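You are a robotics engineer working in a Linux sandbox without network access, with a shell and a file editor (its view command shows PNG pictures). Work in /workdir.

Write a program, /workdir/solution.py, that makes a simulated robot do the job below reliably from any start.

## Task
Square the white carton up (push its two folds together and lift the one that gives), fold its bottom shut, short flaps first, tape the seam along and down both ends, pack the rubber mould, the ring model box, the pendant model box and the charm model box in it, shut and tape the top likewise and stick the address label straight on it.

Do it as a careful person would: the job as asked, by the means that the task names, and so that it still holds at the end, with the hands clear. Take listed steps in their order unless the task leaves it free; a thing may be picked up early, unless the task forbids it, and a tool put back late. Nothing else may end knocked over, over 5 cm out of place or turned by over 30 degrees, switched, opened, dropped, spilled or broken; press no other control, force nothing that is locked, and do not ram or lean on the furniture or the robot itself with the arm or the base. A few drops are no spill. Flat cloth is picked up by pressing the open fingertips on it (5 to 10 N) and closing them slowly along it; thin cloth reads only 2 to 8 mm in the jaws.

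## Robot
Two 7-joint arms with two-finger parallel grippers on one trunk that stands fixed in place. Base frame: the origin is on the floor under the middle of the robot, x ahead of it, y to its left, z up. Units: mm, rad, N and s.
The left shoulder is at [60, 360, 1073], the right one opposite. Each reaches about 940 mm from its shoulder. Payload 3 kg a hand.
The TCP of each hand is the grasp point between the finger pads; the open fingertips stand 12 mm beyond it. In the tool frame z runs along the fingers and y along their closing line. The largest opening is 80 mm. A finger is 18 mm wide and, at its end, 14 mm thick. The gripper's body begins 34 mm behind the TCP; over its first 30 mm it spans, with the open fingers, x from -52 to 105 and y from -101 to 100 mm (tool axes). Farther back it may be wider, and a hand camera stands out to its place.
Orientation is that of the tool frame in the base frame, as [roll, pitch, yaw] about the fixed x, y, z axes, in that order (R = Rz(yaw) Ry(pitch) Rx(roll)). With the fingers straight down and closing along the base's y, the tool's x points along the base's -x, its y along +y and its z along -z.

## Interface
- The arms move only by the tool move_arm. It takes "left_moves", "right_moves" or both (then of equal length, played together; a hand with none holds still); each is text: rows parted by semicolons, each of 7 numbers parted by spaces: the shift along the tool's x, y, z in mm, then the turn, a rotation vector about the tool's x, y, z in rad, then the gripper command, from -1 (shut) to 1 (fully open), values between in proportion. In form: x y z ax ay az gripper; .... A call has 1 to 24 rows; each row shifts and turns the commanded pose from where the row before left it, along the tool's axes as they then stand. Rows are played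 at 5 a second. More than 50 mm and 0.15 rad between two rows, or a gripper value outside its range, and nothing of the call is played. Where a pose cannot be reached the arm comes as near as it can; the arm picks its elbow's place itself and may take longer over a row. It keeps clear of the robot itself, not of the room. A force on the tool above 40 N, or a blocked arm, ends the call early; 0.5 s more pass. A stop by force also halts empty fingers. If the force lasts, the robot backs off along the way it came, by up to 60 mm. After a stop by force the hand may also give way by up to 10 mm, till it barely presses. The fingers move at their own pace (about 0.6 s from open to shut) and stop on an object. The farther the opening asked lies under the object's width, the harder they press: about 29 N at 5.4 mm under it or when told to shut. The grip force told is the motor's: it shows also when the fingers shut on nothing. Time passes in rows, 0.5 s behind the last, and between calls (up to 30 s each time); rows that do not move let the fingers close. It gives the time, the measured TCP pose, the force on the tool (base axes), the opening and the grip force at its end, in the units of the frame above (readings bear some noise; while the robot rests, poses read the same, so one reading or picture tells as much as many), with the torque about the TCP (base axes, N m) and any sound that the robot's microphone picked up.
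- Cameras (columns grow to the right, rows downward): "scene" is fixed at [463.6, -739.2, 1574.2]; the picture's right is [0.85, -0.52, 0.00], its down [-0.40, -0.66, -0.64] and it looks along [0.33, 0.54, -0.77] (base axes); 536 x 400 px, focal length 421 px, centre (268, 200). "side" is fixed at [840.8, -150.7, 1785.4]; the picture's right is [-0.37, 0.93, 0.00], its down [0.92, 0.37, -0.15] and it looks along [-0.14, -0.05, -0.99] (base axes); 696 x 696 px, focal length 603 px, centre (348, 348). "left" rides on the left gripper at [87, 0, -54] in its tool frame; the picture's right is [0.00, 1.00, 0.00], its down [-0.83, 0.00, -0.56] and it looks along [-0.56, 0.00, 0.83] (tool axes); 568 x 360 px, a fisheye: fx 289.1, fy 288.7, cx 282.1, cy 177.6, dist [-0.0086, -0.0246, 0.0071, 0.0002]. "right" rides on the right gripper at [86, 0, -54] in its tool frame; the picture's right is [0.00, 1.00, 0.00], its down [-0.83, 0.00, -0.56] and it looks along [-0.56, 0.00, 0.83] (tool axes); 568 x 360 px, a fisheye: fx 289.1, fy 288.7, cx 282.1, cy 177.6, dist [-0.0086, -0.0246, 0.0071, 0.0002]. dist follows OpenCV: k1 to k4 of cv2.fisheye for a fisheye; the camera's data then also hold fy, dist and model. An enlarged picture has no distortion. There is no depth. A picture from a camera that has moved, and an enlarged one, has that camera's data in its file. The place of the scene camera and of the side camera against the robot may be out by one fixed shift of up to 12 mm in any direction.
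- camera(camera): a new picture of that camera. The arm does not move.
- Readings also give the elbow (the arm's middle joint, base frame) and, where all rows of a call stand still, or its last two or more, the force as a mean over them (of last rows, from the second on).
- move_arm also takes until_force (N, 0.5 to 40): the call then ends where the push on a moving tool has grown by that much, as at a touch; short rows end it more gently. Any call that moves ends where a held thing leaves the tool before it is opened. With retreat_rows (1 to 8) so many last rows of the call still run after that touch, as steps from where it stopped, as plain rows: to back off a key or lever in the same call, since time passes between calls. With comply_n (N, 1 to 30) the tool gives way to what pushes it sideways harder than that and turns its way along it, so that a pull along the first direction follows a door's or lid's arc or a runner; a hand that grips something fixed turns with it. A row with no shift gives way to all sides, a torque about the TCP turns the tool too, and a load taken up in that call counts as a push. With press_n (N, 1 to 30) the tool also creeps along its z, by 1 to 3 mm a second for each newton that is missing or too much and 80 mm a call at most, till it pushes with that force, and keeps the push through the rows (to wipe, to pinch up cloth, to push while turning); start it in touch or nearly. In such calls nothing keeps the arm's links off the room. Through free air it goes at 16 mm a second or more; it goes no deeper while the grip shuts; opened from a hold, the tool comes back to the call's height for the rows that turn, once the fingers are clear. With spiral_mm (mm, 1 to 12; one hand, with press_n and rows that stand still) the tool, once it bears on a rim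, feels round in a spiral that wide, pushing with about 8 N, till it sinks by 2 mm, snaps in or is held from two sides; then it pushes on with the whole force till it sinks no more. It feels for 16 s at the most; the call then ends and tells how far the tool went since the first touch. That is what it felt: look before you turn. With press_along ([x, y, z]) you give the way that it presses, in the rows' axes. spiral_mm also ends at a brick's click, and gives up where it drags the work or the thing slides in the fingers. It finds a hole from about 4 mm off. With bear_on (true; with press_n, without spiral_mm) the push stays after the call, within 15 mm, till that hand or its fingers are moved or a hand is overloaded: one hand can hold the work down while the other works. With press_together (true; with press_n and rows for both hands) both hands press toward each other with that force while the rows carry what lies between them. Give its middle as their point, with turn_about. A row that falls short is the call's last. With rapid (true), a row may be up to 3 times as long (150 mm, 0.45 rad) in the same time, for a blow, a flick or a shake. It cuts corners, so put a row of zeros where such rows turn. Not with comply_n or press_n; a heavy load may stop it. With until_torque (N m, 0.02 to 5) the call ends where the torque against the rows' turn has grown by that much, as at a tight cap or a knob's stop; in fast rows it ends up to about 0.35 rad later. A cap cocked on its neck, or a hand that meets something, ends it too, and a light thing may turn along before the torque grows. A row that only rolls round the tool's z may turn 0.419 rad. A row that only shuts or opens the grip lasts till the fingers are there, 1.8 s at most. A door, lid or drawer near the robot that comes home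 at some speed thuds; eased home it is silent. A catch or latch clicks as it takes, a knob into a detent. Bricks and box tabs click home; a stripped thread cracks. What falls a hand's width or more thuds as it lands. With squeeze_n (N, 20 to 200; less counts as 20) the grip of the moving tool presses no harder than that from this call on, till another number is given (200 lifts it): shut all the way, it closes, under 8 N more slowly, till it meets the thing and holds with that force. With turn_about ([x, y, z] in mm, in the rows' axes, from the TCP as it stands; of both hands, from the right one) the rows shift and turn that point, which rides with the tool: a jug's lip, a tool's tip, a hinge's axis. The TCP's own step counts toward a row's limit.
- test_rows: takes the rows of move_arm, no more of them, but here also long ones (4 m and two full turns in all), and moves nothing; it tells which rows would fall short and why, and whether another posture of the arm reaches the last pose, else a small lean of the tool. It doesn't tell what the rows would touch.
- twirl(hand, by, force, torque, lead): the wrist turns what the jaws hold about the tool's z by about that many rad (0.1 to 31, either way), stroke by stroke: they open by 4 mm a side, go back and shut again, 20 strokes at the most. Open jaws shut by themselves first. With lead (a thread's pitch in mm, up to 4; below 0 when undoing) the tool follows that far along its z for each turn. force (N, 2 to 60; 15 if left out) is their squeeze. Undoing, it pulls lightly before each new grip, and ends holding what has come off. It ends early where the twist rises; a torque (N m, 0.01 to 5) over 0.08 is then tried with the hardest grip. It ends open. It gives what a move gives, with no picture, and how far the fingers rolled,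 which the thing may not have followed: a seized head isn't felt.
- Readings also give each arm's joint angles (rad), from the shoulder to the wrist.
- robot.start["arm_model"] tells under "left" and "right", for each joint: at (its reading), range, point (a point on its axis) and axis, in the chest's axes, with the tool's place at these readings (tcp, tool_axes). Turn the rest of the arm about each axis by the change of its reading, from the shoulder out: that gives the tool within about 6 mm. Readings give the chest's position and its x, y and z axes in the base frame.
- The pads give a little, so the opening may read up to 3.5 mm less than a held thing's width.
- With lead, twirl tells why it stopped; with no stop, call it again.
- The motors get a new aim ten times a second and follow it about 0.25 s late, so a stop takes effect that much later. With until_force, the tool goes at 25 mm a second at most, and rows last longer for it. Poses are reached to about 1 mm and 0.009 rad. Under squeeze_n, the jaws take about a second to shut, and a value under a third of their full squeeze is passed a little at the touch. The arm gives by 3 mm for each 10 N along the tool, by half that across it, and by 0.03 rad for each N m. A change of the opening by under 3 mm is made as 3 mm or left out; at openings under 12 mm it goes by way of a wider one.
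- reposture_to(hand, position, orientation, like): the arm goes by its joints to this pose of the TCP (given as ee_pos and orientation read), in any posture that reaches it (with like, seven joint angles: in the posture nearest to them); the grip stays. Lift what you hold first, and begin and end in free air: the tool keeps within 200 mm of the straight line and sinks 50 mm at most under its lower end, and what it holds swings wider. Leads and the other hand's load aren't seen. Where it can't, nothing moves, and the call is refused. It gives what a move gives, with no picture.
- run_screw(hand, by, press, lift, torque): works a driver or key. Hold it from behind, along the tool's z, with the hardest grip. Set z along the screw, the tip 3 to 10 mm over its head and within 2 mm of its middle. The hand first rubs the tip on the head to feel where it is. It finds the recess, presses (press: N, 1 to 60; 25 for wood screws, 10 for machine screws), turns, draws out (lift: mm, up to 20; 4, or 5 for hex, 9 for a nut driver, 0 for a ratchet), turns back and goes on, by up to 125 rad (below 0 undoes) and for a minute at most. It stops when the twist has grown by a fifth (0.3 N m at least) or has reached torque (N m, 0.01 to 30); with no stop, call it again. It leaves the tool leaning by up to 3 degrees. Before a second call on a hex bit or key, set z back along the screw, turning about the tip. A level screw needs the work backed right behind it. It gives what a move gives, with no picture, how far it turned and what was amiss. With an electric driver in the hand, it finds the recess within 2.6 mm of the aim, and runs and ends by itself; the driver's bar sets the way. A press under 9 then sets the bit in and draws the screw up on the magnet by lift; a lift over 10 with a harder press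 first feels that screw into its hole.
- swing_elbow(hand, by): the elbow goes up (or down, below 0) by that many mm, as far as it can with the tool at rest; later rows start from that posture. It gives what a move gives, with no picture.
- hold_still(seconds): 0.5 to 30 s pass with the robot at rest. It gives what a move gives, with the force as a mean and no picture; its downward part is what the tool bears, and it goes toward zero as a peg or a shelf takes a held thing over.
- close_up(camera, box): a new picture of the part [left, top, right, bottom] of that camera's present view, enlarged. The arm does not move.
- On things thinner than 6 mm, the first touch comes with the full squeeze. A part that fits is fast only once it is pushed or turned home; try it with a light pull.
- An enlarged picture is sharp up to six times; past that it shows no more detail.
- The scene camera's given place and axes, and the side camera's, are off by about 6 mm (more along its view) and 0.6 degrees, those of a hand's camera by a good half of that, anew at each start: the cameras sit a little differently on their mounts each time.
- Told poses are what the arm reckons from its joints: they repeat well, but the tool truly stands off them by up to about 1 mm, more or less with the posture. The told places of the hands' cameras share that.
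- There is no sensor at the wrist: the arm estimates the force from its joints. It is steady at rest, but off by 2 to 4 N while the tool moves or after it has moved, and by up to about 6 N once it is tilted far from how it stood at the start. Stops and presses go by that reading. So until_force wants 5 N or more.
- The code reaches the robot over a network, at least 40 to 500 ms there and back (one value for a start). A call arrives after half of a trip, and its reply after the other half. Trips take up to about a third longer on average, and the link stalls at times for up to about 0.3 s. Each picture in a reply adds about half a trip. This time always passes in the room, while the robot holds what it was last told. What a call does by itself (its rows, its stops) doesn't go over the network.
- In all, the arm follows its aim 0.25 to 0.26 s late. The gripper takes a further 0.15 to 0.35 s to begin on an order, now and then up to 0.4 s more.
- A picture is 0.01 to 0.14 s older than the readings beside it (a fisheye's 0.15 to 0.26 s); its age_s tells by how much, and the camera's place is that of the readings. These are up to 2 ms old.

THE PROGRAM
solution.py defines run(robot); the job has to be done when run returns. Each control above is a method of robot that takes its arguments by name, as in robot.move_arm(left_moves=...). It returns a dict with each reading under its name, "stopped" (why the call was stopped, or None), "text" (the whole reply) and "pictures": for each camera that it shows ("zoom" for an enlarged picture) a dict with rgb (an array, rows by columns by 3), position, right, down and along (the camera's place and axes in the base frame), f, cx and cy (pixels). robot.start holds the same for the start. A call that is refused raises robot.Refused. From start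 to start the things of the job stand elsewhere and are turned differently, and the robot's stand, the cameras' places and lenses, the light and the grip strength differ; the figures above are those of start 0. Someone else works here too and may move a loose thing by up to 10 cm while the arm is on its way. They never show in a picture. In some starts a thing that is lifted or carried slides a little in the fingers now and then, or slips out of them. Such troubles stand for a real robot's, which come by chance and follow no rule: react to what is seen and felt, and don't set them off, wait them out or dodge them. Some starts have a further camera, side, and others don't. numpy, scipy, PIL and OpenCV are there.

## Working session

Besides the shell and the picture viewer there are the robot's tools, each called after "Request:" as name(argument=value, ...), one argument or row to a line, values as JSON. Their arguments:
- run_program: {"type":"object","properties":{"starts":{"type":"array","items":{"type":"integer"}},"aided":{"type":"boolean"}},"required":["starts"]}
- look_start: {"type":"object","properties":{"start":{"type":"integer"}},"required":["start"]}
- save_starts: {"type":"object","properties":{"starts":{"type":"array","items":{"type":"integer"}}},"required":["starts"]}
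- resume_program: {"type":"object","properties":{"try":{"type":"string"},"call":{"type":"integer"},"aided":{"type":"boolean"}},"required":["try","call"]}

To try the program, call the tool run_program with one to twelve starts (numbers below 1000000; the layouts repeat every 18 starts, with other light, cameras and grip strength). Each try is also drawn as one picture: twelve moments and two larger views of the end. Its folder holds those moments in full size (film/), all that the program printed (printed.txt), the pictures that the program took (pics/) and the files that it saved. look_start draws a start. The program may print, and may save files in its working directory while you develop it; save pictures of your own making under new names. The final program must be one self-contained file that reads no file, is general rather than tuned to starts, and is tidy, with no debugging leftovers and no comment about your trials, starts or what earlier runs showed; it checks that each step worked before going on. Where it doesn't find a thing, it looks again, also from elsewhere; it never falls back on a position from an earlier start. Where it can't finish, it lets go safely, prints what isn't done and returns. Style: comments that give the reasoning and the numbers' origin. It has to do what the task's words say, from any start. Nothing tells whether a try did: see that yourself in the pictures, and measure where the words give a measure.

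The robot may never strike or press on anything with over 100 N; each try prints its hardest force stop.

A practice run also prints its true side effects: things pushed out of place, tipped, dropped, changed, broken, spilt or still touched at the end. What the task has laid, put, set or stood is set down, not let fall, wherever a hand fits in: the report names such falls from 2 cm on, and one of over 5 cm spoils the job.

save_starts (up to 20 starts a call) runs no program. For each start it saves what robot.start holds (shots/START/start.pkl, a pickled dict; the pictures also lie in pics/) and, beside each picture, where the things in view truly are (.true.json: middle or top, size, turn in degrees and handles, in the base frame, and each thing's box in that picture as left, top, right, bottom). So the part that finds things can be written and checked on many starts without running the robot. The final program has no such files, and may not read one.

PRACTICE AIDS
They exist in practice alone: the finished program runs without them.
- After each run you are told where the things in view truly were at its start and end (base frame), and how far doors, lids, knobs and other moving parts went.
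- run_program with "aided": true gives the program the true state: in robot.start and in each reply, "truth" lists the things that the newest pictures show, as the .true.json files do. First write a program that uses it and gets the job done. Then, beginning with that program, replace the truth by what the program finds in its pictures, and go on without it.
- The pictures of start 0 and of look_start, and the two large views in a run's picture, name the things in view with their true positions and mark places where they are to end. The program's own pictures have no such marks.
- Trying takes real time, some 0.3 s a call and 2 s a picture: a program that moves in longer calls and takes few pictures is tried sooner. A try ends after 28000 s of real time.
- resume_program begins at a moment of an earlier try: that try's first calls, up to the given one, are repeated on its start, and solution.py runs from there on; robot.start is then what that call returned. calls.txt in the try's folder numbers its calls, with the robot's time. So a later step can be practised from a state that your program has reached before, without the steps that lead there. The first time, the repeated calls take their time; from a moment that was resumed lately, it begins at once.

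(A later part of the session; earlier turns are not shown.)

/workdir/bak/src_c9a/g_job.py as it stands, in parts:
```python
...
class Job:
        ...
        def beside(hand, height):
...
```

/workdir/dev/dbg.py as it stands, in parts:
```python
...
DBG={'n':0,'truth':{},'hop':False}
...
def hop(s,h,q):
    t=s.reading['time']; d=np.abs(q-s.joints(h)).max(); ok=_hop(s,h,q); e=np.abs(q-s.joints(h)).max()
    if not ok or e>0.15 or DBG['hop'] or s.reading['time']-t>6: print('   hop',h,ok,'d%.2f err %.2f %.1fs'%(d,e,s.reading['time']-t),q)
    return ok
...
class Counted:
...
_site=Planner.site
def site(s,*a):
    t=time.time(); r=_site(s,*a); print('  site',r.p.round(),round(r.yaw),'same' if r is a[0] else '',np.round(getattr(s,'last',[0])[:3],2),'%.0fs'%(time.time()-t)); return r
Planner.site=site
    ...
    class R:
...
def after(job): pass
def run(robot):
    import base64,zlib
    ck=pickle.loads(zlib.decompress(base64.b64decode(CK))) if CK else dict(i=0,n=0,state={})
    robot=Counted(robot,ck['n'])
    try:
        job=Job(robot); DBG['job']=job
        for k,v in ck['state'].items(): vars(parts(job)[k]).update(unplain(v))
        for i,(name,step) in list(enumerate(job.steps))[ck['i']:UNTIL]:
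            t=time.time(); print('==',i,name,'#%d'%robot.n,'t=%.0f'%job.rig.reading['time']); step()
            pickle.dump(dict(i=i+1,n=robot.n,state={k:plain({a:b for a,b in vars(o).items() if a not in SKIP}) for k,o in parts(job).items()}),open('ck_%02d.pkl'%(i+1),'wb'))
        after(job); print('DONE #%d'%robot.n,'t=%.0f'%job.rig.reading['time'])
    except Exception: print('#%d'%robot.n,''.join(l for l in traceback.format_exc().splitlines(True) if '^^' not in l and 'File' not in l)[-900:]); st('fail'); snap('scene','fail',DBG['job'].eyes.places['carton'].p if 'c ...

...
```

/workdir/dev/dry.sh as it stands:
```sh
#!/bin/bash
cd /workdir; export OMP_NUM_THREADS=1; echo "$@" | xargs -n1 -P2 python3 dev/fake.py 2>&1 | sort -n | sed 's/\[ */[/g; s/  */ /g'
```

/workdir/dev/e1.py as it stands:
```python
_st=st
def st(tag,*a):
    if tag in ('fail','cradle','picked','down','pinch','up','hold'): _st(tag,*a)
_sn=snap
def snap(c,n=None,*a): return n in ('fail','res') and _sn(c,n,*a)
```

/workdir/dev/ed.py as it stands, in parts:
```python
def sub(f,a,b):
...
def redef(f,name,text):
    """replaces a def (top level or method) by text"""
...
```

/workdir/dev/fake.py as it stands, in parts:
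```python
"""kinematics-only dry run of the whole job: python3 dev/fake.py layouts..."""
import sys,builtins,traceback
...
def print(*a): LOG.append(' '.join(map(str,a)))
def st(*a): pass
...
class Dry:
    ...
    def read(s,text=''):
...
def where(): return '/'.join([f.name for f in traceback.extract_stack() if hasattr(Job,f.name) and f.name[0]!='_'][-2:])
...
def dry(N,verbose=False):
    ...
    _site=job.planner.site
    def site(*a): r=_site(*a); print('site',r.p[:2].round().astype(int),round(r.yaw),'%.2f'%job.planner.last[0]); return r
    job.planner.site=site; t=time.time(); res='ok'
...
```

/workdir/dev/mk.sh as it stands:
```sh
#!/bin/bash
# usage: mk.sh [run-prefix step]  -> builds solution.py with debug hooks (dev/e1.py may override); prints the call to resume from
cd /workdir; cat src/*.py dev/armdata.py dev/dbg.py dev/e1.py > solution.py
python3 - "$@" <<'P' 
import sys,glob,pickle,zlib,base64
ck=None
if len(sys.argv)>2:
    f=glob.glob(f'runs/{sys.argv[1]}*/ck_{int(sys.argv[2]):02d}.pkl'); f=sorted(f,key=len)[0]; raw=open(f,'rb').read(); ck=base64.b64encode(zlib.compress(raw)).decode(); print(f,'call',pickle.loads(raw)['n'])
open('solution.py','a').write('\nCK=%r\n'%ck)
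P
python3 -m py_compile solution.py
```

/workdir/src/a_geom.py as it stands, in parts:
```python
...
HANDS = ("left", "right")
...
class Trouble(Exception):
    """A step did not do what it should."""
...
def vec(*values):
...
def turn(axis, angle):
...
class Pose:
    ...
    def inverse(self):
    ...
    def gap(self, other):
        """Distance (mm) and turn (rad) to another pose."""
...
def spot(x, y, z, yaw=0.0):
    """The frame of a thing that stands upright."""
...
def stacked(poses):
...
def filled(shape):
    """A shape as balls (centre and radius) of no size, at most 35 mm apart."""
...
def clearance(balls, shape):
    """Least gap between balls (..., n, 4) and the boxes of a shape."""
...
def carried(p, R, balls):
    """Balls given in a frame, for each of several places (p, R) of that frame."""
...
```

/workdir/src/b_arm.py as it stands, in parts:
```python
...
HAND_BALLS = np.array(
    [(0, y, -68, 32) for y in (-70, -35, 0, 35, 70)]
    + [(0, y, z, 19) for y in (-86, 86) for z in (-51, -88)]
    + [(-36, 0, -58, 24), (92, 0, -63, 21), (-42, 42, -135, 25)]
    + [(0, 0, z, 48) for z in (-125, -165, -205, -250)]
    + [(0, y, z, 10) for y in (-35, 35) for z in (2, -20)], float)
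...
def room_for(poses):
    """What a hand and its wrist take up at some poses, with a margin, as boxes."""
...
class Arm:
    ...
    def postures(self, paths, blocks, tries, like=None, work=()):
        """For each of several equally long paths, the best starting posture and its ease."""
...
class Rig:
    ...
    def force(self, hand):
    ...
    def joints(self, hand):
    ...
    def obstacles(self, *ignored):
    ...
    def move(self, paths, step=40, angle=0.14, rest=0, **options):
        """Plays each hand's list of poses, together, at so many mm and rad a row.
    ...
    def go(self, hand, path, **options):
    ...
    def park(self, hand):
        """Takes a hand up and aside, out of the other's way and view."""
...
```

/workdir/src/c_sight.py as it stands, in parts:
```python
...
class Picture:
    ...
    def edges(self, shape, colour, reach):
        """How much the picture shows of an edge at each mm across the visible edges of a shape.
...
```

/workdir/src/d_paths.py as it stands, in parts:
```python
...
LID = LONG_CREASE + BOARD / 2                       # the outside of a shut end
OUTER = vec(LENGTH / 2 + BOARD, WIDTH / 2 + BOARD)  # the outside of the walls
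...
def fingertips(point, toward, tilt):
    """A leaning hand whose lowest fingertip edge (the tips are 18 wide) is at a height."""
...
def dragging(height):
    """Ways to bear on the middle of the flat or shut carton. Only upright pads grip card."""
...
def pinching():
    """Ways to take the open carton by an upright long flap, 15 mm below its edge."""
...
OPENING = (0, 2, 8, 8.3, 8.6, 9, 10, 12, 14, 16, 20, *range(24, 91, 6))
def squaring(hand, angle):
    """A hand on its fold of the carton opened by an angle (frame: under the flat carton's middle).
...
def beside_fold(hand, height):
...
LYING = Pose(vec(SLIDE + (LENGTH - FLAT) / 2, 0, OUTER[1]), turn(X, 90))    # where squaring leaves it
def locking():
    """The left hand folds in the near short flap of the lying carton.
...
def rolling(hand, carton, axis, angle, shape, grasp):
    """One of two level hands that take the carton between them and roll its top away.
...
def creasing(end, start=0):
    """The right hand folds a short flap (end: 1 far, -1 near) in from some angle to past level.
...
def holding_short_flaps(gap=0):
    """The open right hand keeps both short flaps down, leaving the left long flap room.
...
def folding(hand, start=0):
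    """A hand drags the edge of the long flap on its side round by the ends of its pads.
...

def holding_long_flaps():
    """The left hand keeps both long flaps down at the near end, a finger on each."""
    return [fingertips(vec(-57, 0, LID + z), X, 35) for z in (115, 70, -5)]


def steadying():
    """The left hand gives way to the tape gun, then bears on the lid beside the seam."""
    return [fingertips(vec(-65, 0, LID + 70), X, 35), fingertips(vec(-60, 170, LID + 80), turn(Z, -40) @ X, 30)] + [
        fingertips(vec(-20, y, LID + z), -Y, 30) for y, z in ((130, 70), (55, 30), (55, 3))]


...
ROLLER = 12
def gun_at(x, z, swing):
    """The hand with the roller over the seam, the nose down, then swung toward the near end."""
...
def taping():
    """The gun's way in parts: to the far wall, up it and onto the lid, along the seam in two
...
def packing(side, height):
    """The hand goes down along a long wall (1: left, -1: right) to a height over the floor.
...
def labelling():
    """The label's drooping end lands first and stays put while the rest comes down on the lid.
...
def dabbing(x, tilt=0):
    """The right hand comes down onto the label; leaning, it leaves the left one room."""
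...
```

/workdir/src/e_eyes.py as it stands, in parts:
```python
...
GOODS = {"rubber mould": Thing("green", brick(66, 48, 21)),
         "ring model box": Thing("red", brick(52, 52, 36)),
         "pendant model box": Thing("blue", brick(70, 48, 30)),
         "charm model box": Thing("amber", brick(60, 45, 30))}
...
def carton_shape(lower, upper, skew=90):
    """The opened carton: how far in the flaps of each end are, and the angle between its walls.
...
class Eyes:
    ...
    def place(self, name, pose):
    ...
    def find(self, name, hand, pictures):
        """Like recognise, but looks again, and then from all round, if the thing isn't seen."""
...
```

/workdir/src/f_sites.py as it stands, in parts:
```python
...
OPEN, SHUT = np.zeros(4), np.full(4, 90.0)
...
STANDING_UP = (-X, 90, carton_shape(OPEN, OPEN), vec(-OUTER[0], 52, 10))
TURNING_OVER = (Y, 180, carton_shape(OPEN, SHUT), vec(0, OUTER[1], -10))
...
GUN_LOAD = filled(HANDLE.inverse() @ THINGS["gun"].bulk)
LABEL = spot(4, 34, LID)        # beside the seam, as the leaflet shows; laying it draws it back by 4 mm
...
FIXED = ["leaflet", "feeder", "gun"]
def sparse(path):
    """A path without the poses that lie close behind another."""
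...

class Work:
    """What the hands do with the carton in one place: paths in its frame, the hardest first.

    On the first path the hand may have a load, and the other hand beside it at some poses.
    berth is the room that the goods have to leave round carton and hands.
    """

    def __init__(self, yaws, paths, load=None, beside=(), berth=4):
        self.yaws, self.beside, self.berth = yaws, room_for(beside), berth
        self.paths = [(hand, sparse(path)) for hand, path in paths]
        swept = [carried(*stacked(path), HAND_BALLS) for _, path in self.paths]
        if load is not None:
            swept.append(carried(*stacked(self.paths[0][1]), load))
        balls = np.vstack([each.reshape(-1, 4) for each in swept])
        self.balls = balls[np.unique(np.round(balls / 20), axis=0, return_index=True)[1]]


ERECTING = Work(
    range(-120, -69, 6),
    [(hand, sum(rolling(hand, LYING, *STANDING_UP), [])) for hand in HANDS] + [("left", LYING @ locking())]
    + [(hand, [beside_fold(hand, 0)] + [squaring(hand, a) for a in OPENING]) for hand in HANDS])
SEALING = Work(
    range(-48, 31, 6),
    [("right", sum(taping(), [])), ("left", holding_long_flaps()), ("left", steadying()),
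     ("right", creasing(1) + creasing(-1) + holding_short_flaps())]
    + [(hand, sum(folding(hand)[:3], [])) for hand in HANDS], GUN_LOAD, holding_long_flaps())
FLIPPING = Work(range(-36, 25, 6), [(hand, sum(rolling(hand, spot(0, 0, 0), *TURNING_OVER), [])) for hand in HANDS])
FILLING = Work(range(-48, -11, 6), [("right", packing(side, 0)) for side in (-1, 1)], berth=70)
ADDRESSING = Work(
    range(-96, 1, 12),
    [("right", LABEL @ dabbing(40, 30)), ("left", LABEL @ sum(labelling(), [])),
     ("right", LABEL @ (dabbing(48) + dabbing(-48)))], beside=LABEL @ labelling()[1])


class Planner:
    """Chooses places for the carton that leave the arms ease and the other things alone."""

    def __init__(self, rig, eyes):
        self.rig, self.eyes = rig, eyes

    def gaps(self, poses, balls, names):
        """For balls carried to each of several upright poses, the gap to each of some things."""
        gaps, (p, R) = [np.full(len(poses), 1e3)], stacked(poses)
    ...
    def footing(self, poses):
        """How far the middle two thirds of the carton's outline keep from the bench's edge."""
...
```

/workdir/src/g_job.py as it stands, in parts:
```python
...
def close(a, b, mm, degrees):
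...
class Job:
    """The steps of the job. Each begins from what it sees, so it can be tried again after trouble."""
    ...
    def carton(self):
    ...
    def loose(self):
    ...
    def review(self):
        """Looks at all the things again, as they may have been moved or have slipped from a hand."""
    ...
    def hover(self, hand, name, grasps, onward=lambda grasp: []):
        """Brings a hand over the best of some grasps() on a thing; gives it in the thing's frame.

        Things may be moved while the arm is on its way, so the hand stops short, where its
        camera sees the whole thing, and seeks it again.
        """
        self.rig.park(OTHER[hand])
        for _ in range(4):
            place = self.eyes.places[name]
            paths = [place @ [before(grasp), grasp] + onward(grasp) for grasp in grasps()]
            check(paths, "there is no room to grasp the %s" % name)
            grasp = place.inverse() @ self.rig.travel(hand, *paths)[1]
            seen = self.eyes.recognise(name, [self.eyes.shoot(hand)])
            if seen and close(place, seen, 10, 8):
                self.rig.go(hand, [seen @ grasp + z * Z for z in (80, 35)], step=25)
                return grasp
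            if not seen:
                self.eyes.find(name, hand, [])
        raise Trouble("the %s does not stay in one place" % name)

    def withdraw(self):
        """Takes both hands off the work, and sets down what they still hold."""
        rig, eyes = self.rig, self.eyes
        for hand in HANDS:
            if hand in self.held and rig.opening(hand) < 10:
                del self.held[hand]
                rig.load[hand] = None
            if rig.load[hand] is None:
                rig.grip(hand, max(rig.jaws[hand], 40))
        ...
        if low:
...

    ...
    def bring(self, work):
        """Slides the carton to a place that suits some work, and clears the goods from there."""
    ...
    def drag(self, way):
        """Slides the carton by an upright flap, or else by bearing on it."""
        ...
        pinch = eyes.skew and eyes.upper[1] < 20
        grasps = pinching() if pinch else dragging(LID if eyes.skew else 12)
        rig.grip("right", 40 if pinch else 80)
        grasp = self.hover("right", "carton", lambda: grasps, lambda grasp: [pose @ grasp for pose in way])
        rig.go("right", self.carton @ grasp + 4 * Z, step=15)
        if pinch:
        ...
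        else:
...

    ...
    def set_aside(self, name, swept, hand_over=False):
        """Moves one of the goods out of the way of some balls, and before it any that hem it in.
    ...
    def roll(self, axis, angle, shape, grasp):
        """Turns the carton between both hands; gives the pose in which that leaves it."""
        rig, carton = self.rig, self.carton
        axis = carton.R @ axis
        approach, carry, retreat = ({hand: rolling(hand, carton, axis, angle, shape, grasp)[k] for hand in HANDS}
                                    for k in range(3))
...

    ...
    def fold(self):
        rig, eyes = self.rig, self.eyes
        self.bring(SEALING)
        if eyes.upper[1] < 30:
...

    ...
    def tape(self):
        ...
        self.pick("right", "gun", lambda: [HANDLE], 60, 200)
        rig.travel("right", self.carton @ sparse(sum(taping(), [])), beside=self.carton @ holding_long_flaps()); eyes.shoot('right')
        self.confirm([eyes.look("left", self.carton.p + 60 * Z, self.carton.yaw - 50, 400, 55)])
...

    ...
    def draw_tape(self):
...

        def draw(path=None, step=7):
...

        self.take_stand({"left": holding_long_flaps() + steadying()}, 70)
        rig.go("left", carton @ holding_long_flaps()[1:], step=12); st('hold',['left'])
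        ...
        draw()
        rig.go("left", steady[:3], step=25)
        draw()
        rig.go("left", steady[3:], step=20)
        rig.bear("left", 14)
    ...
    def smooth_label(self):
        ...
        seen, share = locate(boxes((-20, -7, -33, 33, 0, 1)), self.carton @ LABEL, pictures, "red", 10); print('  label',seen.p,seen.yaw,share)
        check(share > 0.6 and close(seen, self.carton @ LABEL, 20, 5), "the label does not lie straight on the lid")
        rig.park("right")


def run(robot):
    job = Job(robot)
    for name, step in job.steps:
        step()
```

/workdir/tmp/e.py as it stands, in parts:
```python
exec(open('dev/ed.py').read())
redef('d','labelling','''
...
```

```bash
cd /workdir && export OMP_NUM_THREADS=1 && cat > tmp/x.py <<'E'
exec(open('dev/ed.py').read())
redef('d','holding_long_flaps','''def holding_long_flaps():
    """The left hand keeps both long flaps down at the near end, a pad on each."""
    return [fingertips(vec(-60, 0, LID + z), X, 12) for z in (115, 70, -6)]
''')
redef('d','steadying','''def steadying():
    """The left hand gives way to the tape gun, then bears on the lid beside the seam."""
    return [fingertips(vec(-70, 0, LID + 70), X, 18), fingertips(vec(-60, 170, LID + 80), turn(Z, -40) @ X, 30)] + [
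        fingertips(vec(-20, y, LID + z), -Y, 30) for y, z in ((130, 70), (55, 30), (55, 3))]
''')
redef('d','taping','''def taping(onward):
    """The gun's way in parts: to the far wall, up it and onto the lid, along the seam in two
    stretches, round the near corner, down the near wall, the cut, and away.

    On the far wall the gun pries the jaws apart at 6 N, so a deep and growing press keeps
    just that force. At the corners the roller eases off, lest it catch on the edges. For
    the cut the gun swings back till its blade meets the wall. The hand comes back by 540 mm
    in all, nearly its whole reach, so between the stretches the carton may slide onward.
    """
    wall = OUTER[0] + ROLLER
    return [[gun_at(*k) + (i > 2) * onward * X for k in part] for i, part in enumerate((
        ((wall + 20, 110, 25), (wall + 15, 30, 38), (wall + 12, -55, 38)),
        ((wall - 13, -55, 38), (wall - 18, -8, 38), (wall - 12, 4, 36), (112, 12, 32), (100, 10, 25), (90, 9, 20)),
        ((40, 9, 15),),
        ((40, 9, 15), (-20, 9, 0), (-100, 9, -15)),
        ((-108, 10, -18), (-117, 8, -42), (-wall, 0, -62), (-wall - 1, -10, -70)),
        ((1 - wall, -58, -70),),
        [(-wall - out, -58, swing) for out, swing in ((1, -45), (1, -41), (1, -38), (2, -35), (5, -34), (8, -34))],
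        ((-wall - 25, -58, -35), (-wall - 25, 70, -20))))]
''')
s=open('src/f_sites.py').read()
a,b=s.index('class Work'),s.index('class Planner')
s=s[:a]+'''class Work:
    """What the hands do with the carton in one place: paths in its frame, the hardest first.

    yaws and depths are the headings and the span of x worth trying. During the first path
    the other hand is at the poses beside. swept are balls for what moves besides the hands.
    berth is the room that the goods have to leave round it all.
    """

    def __init__(self, yaws, paths, depths=(0, 800), beside=(), swept=(), berth=4, onward=0):
        self.yaws, self.depths, self.beside, self.berth, self.onward = yaws, depths, room_for(beside), berth, onward
        self.paths = [(hand, sparse(path)) for hand, path in paths]
        swept = [carried(*stacked(path), HAND_BALLS) for _, path in self.paths] + list(swept)
        balls = np.vstack([each.reshape(-1, 4) for each in swept])
        self.balls = balls[np.unique(np.round(balls / 20), axis=0, return_index=True)[1]]


def helping_to_tape(onward):
    hold = holding_long_flaps()
    return hold + [pose + onward * X for pose in hold[-1:] + steadying()]


def sealing(onward):
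    gun = sum(taping(onward), [])
    return Work(range(-42, 25, 6),
                [("right", gun), ("left", helping_to_tape(onward)),
                 ("right", creasing(1) + creasing(-1) + holding_short_flaps())]
                + [(hand, sum(folding(hand)[:3], [])) for hand in HANDS],
                (580 - onward, 740 - onward), holding_long_flaps(),
                [carried(*stacked(sparse(gun)), GUN_LOAD), filled(carton_shape(OPEN, SHUT) + onward * X)],
                onward=onward)


ERECTING = Work(
    range(-120, -69, 6),
    [(hand, sum(rolling(hand, LYING, *STANDING_UP), [])) for hand in HANDS] + [("left", LYING @ locking())]
    + [(hand, [beside_fold(hand, 0)] + [squaring(hand, a) for a in OPENING]) for hand in HANDS])
SEALING = [sealing(onward) for onward in (0, 70, 140, 200)]
FLIPPING = Work(range(-36, 25, 6), [(hand, sum(rolling(hand, spot(0, 0, 0), *TURNING_OVER), [])) for hand in HANDS])
FILLING = Work(range(-48, -11, 6), [("right", packing(side, 0)) for side in (-1, 1)], berth=70)
ADDRESSING = Work(
    range(-96, 1, 12),
    [("right", LABEL @ dabbing(40, 30)), ("left", LABEL @ sum(labelling(), [])),
     ("right", LABEL @ (dabbing(48) + dabbing(-48)))], beside=LABEL @ labelling()[1])


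'''+s[b:]
open('src/f_sites.py','w').write(s)
redef('f','site','''    def ease(self, sites, shape, work, ease, least):
        """Cuts a guess of the ease at some sites down to that of the arms; 0 where it is under least."""
        for k, (hand, path) in enumerate(work.paths):
            hopeful = np.flatnonzero(ease > least)
            if len(hopeful):
                ease[hopeful] = np.minimum(ease[hopeful], self.rig.arms[hand].postures(
                    [sites[i] @ path for i in hopeful], self.rig.obstacles("carton", *GOODS), 24,
                    work=path[0].inverse() @ [*shape, *(() if k else work.beside)])[1])
        return np.where(ease > least, ease, 0)

    def site(self, start, shape, works, stuck):
        """The best of some ways to do a piece of work, and the best pose for it.

        25 mm of room count as much as 0.25 of ease; more is no use. Each of the goods in the
        way would have to be moved first, and so would the carton; that counts against a site.
        """
        best, score = None, -np.inf
        for work in works:
            sites = [start] + [spot(x, y, start.p[2], yaw) for y in range(-460, 41, 20) for yaw in work.yaws
                               for x in np.arange(max(self.eyes.front + 70, work.depths[0]), work.depths[1], 15)]
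            balls = np.vstack([filled(shape), work.balls])
            room = np.vstack([self.gaps(sites, balls, FIXED), self.gaps(sites, balls, stuck) - work.berth,
                              self.footing(sites) - 10]).min(0).clip(None, 25) / 100
            cost = 0.03 * (self.gaps(sites, balls, GOODS) < work.berth).sum(0) + np.array(
                [0.04 * (site is not start) + start.gap(site) @ (1e-4, 1e-2) for site in sites])
            order = np.argsort(cost - room)
            for batch in np.array_split(order, len(order) // 100 + 1):
                least = np.maximum(score + 0.01 + cost[batch], 0)
                ease = self.ease([sites[i] for i in batch], shape, work, room[batch], least)
                if ease.any():
                    i = np.where(ease > 0, ease - cost[batch], -np.inf).argmax()
                    best, score = (work, sites[batch[i]]), ease[i] - cost[batch[i]]
                    self.last = ease[i], room[batch[i]], cost[batch[i]], work.onward
        if not best:
            raise Trouble("the bench has no place with room and reach for the next step")
        return best
''')
redef('g','bring','''    def bring(self, *works):
        """Slides the carton to a place that suits some work, and clears the goods from there."""
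        placed = self.site and self.work in works and close(self.carton, self.site, 25, 8)
        if self.work and not placed:
            self.review()
        shape = self.carton.inverse() @ self.rig.room["carton"]
        stuck = [name for name in self.loose() if not self.grasps("left", name)]
        if not placed:
            self.work, self.site = self.planner.site(self.carton, shape, works, stuck)
        work, site = self.work, self.carton if placed else self.site
        needed = carried(site.p, site.R, np.vstack([filled(shape), work.balls])) + (0, 0, 0, work.berth - 4)
        for _ in range(6):
            way = self.planner.slide(self.carton, site, shape, stuck)
            swept = np.vstack([needed, *carried(*stacked(way), filled(shape))])
            for name in self.loose():
                if name not in stuck and clearance(swept, self.rig.room[name]) < 4:
                    self.set_aside(name, swept)
            if close(self.carton, site, 8, 4):
                return
            self.drag(way)
        raise Trouble("the carton does not follow the hand")
''')
s=open('src/g_job.py').read().replace('self.bring(SEALING)','self.bring(*SEALING)'); open('src/g_job.py','w').write(s)
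sub('g','sparse(sum(taping(), []))','sparse(sum(taping(self.work.onward), []))')
sub('g','''        rig, carton = self.rig, self.carton
        parts, steady = iter(carton @ taping()), carton @ steadying()
''','''        rig, carton, onward = self.rig, self.carton, self.work.onward
        slide = onward * carton.R[:, 0]
        parts, steady = iter(carton @ taping(onward)), (carton + slide) @ steadying()
''')
sub('g','{"left": holding_long_flaps() + steadying()}','{"left": helping_to_tape(onward)}')
sub('g','''        draw()
        rig.go("left", steady[:3], step=25)
''','''        draw()
        if onward:
            # The left hand drags the carton; the roller eases off, to spare it the friction.
            lifted = {"left": rig.aim["left"] + -2 * Z, "right": rig.aim["right"] + 4 * Z}
            rig.move({hand: [pose, pose + slide] for hand, pose in lifted.items()}, step=10); st('slid')
            self.eyes.place("carton", carton + slide)
        rig.go("left", steady[:3], step=25)
''')
sub('g','''        rig, eyes = self.rig, self.eyes
        for hand in HANDS:
            if hand in self.held and''','''        rig, eyes, self.site = self.rig, self.eyes, None
        for hand in HANDS:
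            if hand in self.held and''')
sub('g','''        grasps = pinching() if pinch else dragging(LID if eyes.skew else 12)
''','''        grasps = pinching() if pinch else dragging(LID if eyes.skew else 12)
        if eyes.skew and not pinch:
            grasps = grasps[1::2]       # a pad on each long flap
''')
sub('g','''rig.go(hand, [seen @ grasp + z * Z for z in (80, 35)], step=25)''','''rig.go(hand, [seen @ grasp + z * Z for z in (80, 35)], step=20)''')
sub('dev/fake.py',"r=_site(*a); print('site',r.p[:2].round().astype(int),round(r.yaw),'%.2f'%job.planner.last[0]); return r","w,r=_site(*a); print('site','same' if r is a[0] else '%d,%d,%d'%(*r.p[:2],r.yaw),('+%d '%w.onward)*(w.onward>0)+'e%d;'%(100*job.planner.last[0])); return w,r")
sub('dev/dbg.py',"r=_site(s,*a); print('  site',r.p.round(),round(r.yaw),'same' if r is a[0] else '',np.round(getattr(s,'last',[0])[:3],2),'%.0fs'%(time.time()-t)); return r","w,r=_site(s,*a); print('  site',r.p.round(),round(r.yaw),'same' if r is a[0] else '',np.round(getattr(s,'last',[0]),2),'%.0fs'%(time.time()-t)); return w,r")
E
python3 tmp/x.py; dev/dry.sh 2 3 9 10 13 7
```

```text
2 ok 121s n607 ease 0.17 r:tape/draw_tape arms 29 address/lay_label hit 5 feeder pack/pick | 527,-280,-113 e25; 512,-220,5 +140 e25; 512,-280,-5 e25; 512,-260,-11 e25; 527,-80,-23 +140 e25; 647,-140,-35 e25;
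3 ok 138s n684 ease 0.16 l:erect/square arms 29 address/lay_label hit 2 feeder set_aside/pick | 432,-140,-95 e21; rub rin 515,-220,5 +140 e25; 447,-120,0 e20; pen same e20; pen! 462,-200,0 +200 e24; 612,-200,0 e25;
7 ok 81s n648 ease -0.06 r:tape/draw_tape arms 29 address/lay_label hit 15 pendant turn_over/roll | 617,-300,-95 e12; pen 662,-180,-23 e17; 662,-220,5 e16; 677,-300,-35 e25; rin! 662,-140,-23 e22; 662,-140,-59 e25;
9 ok 157s n665 ease 0.15 l:erect/lock arms 29 address/lay_label hit 3 feeder pick/hover | 450,-240,-101 e20; rub 465,40,5 +200 e25; rin 480,-160,0 e25; 465,-160,-11 e25; 500,40,5 +140 e25; 510,40,0 e25;
10 ok 158s n710 ease 0.24 r:tape/draw_tape arms 29 address/lay_label hit 8 feeder pack/pick | 447,-120,-95 e25; rin pen cha 500,-200,5 +140 e24; 477,-240,0 e25; 477,-240,-11 e25; pen! cha! 462,-200,-5 +200 e24; 627,-240,-11 e25;
13 ok 113s n651 ease 0.22 r:pack/pick arms 29 address/lay_label hit 12 ring set_aside/pick | 482,-200,-101 e23; 512,-200,5 +140 e25; 512,-160,-11 e25; rub 527,-160,-17 e25; rub! 512,-120,-17 +140 e22; 632,-160,-23 e25;
```

```bash
cd /workdir && cat > tmp/x.py <<'E'
exec(open('dev/ed.py').read())
s=open('src/g_job.py').read()
s=s[:s.index('\n\ndef run(robot)')]+'''
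    # ------------------------------------------------------------ seeing it through

    def attempt(self, step):
        """Tries a step up to five times, with a fresh look round after each trouble; tells if it worked."""
        for again in range(5):
            try:
                if again:
                    self.withdraw()
                if again and self.work:
                    self.review()
                step()
                return True
            except Exception as trouble:
                print("Trouble:", trouble); oops()
        return False

    def leave_off(self):
        for action in (self.withdraw, lambda: self.rig.park("left"), lambda: self.rig.park("right")):
            try:
                action()
            except (Trouble, self.rig.robot.Refused) as trouble:
                print("Trouble:", trouble)


def run(robot):
    job = Job(robot)
    while job.steps and job.attempt(job.steps[0][1]):
        job.steps.pop(0)
    job.leave_off()
    print("Not done: " + "; ".join(name for name, _ in job.steps) if job.steps else "Done.")
'''
open('src/g_job.py','w').write(s)
sub('g','''        if self.work and not placed:
            self.review()''','''        if self.site and not placed:
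            self.review()''')
sub('g','''lie straight on the lid")
        rig.park("right")
''','''lie straight on the lid")
''')
s=open('dev/dbg.py').read()
s=s.replace("""job.rig.reading['time']); step()
""","""job.rig.reading['time']); DBG['oops']=0
            if not job.attempt(step): job.leave_off(); print('GAVE UP',name); return
""").replace("after(job); print('DONE","UNTIL<99 or job.leave_off(); after(job); print('DONE").replace("    except Exception: print('#%d'","    except Enough: print('ENOUGH')\n    except Exception: print('#%d'")
s=s.replace("(d,e,s.reading['time']-t),q)","(d,e,s.reading['time']-t),q,was,s.reading['text'][:s.reading['text'].find('time')][:200] if s.reading['time']-t>6 else '')").replace("t=s.reading['time']; d=np.abs","was=s.joints(h); t=s.reading['time']; d=np.abs").replace("or e>0.15 or","or e>0.3 or")
s+='''
class Enough(BaseException): pass
OOPS=3
def oops():
    import sys
    job=DBG['job']; print('OOPS #%d'%job.rig.robot.n,sys.exc_info()[0].__name__,'/'.join('%s'%f.name for f in traceback.extract_tb(sys.exc_info()[2])[1:])); st('fail')
    snap('scene','fail',job.eyes.places['carton'].p if 'carton' in job.eyes.places else None,350); DBG['oops']+=1
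    if DBG['oops']>=OOPS: raise Enough
'''
open('dev/dbg.py','w').write(s)
E
python3 tmp/x.py; echo > dev/e1.py; dev/mk.sh; cat > dev/sum.sh <<'E'
#!/bin/bash
# usage: sum.sh run -> steps reached, troubles and surprises of each start
cd /workdir; for d in runs/$1*; do echo "# $d $(grep '^==' $d/log.txt | tail -1)"; awk '/^==/{s=$2} /^Trouble|^OOPS|STOP|DONE|GAVE|ENOUGH|Traceback|thud|   ! /{print s": "$0} /see .* None/{print s": "$0} /moved/{for(i=1;i<NF;i++) if($i=="moved" && ($(i+1)>12||$(i+2)>6)) print s": "$0}' $d/log.txt | cut -c1-${CUT:-150} | head -${HEAD:-14}; done; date
E
chmod +x dev/sum.sh
```

```text
(no output)
```

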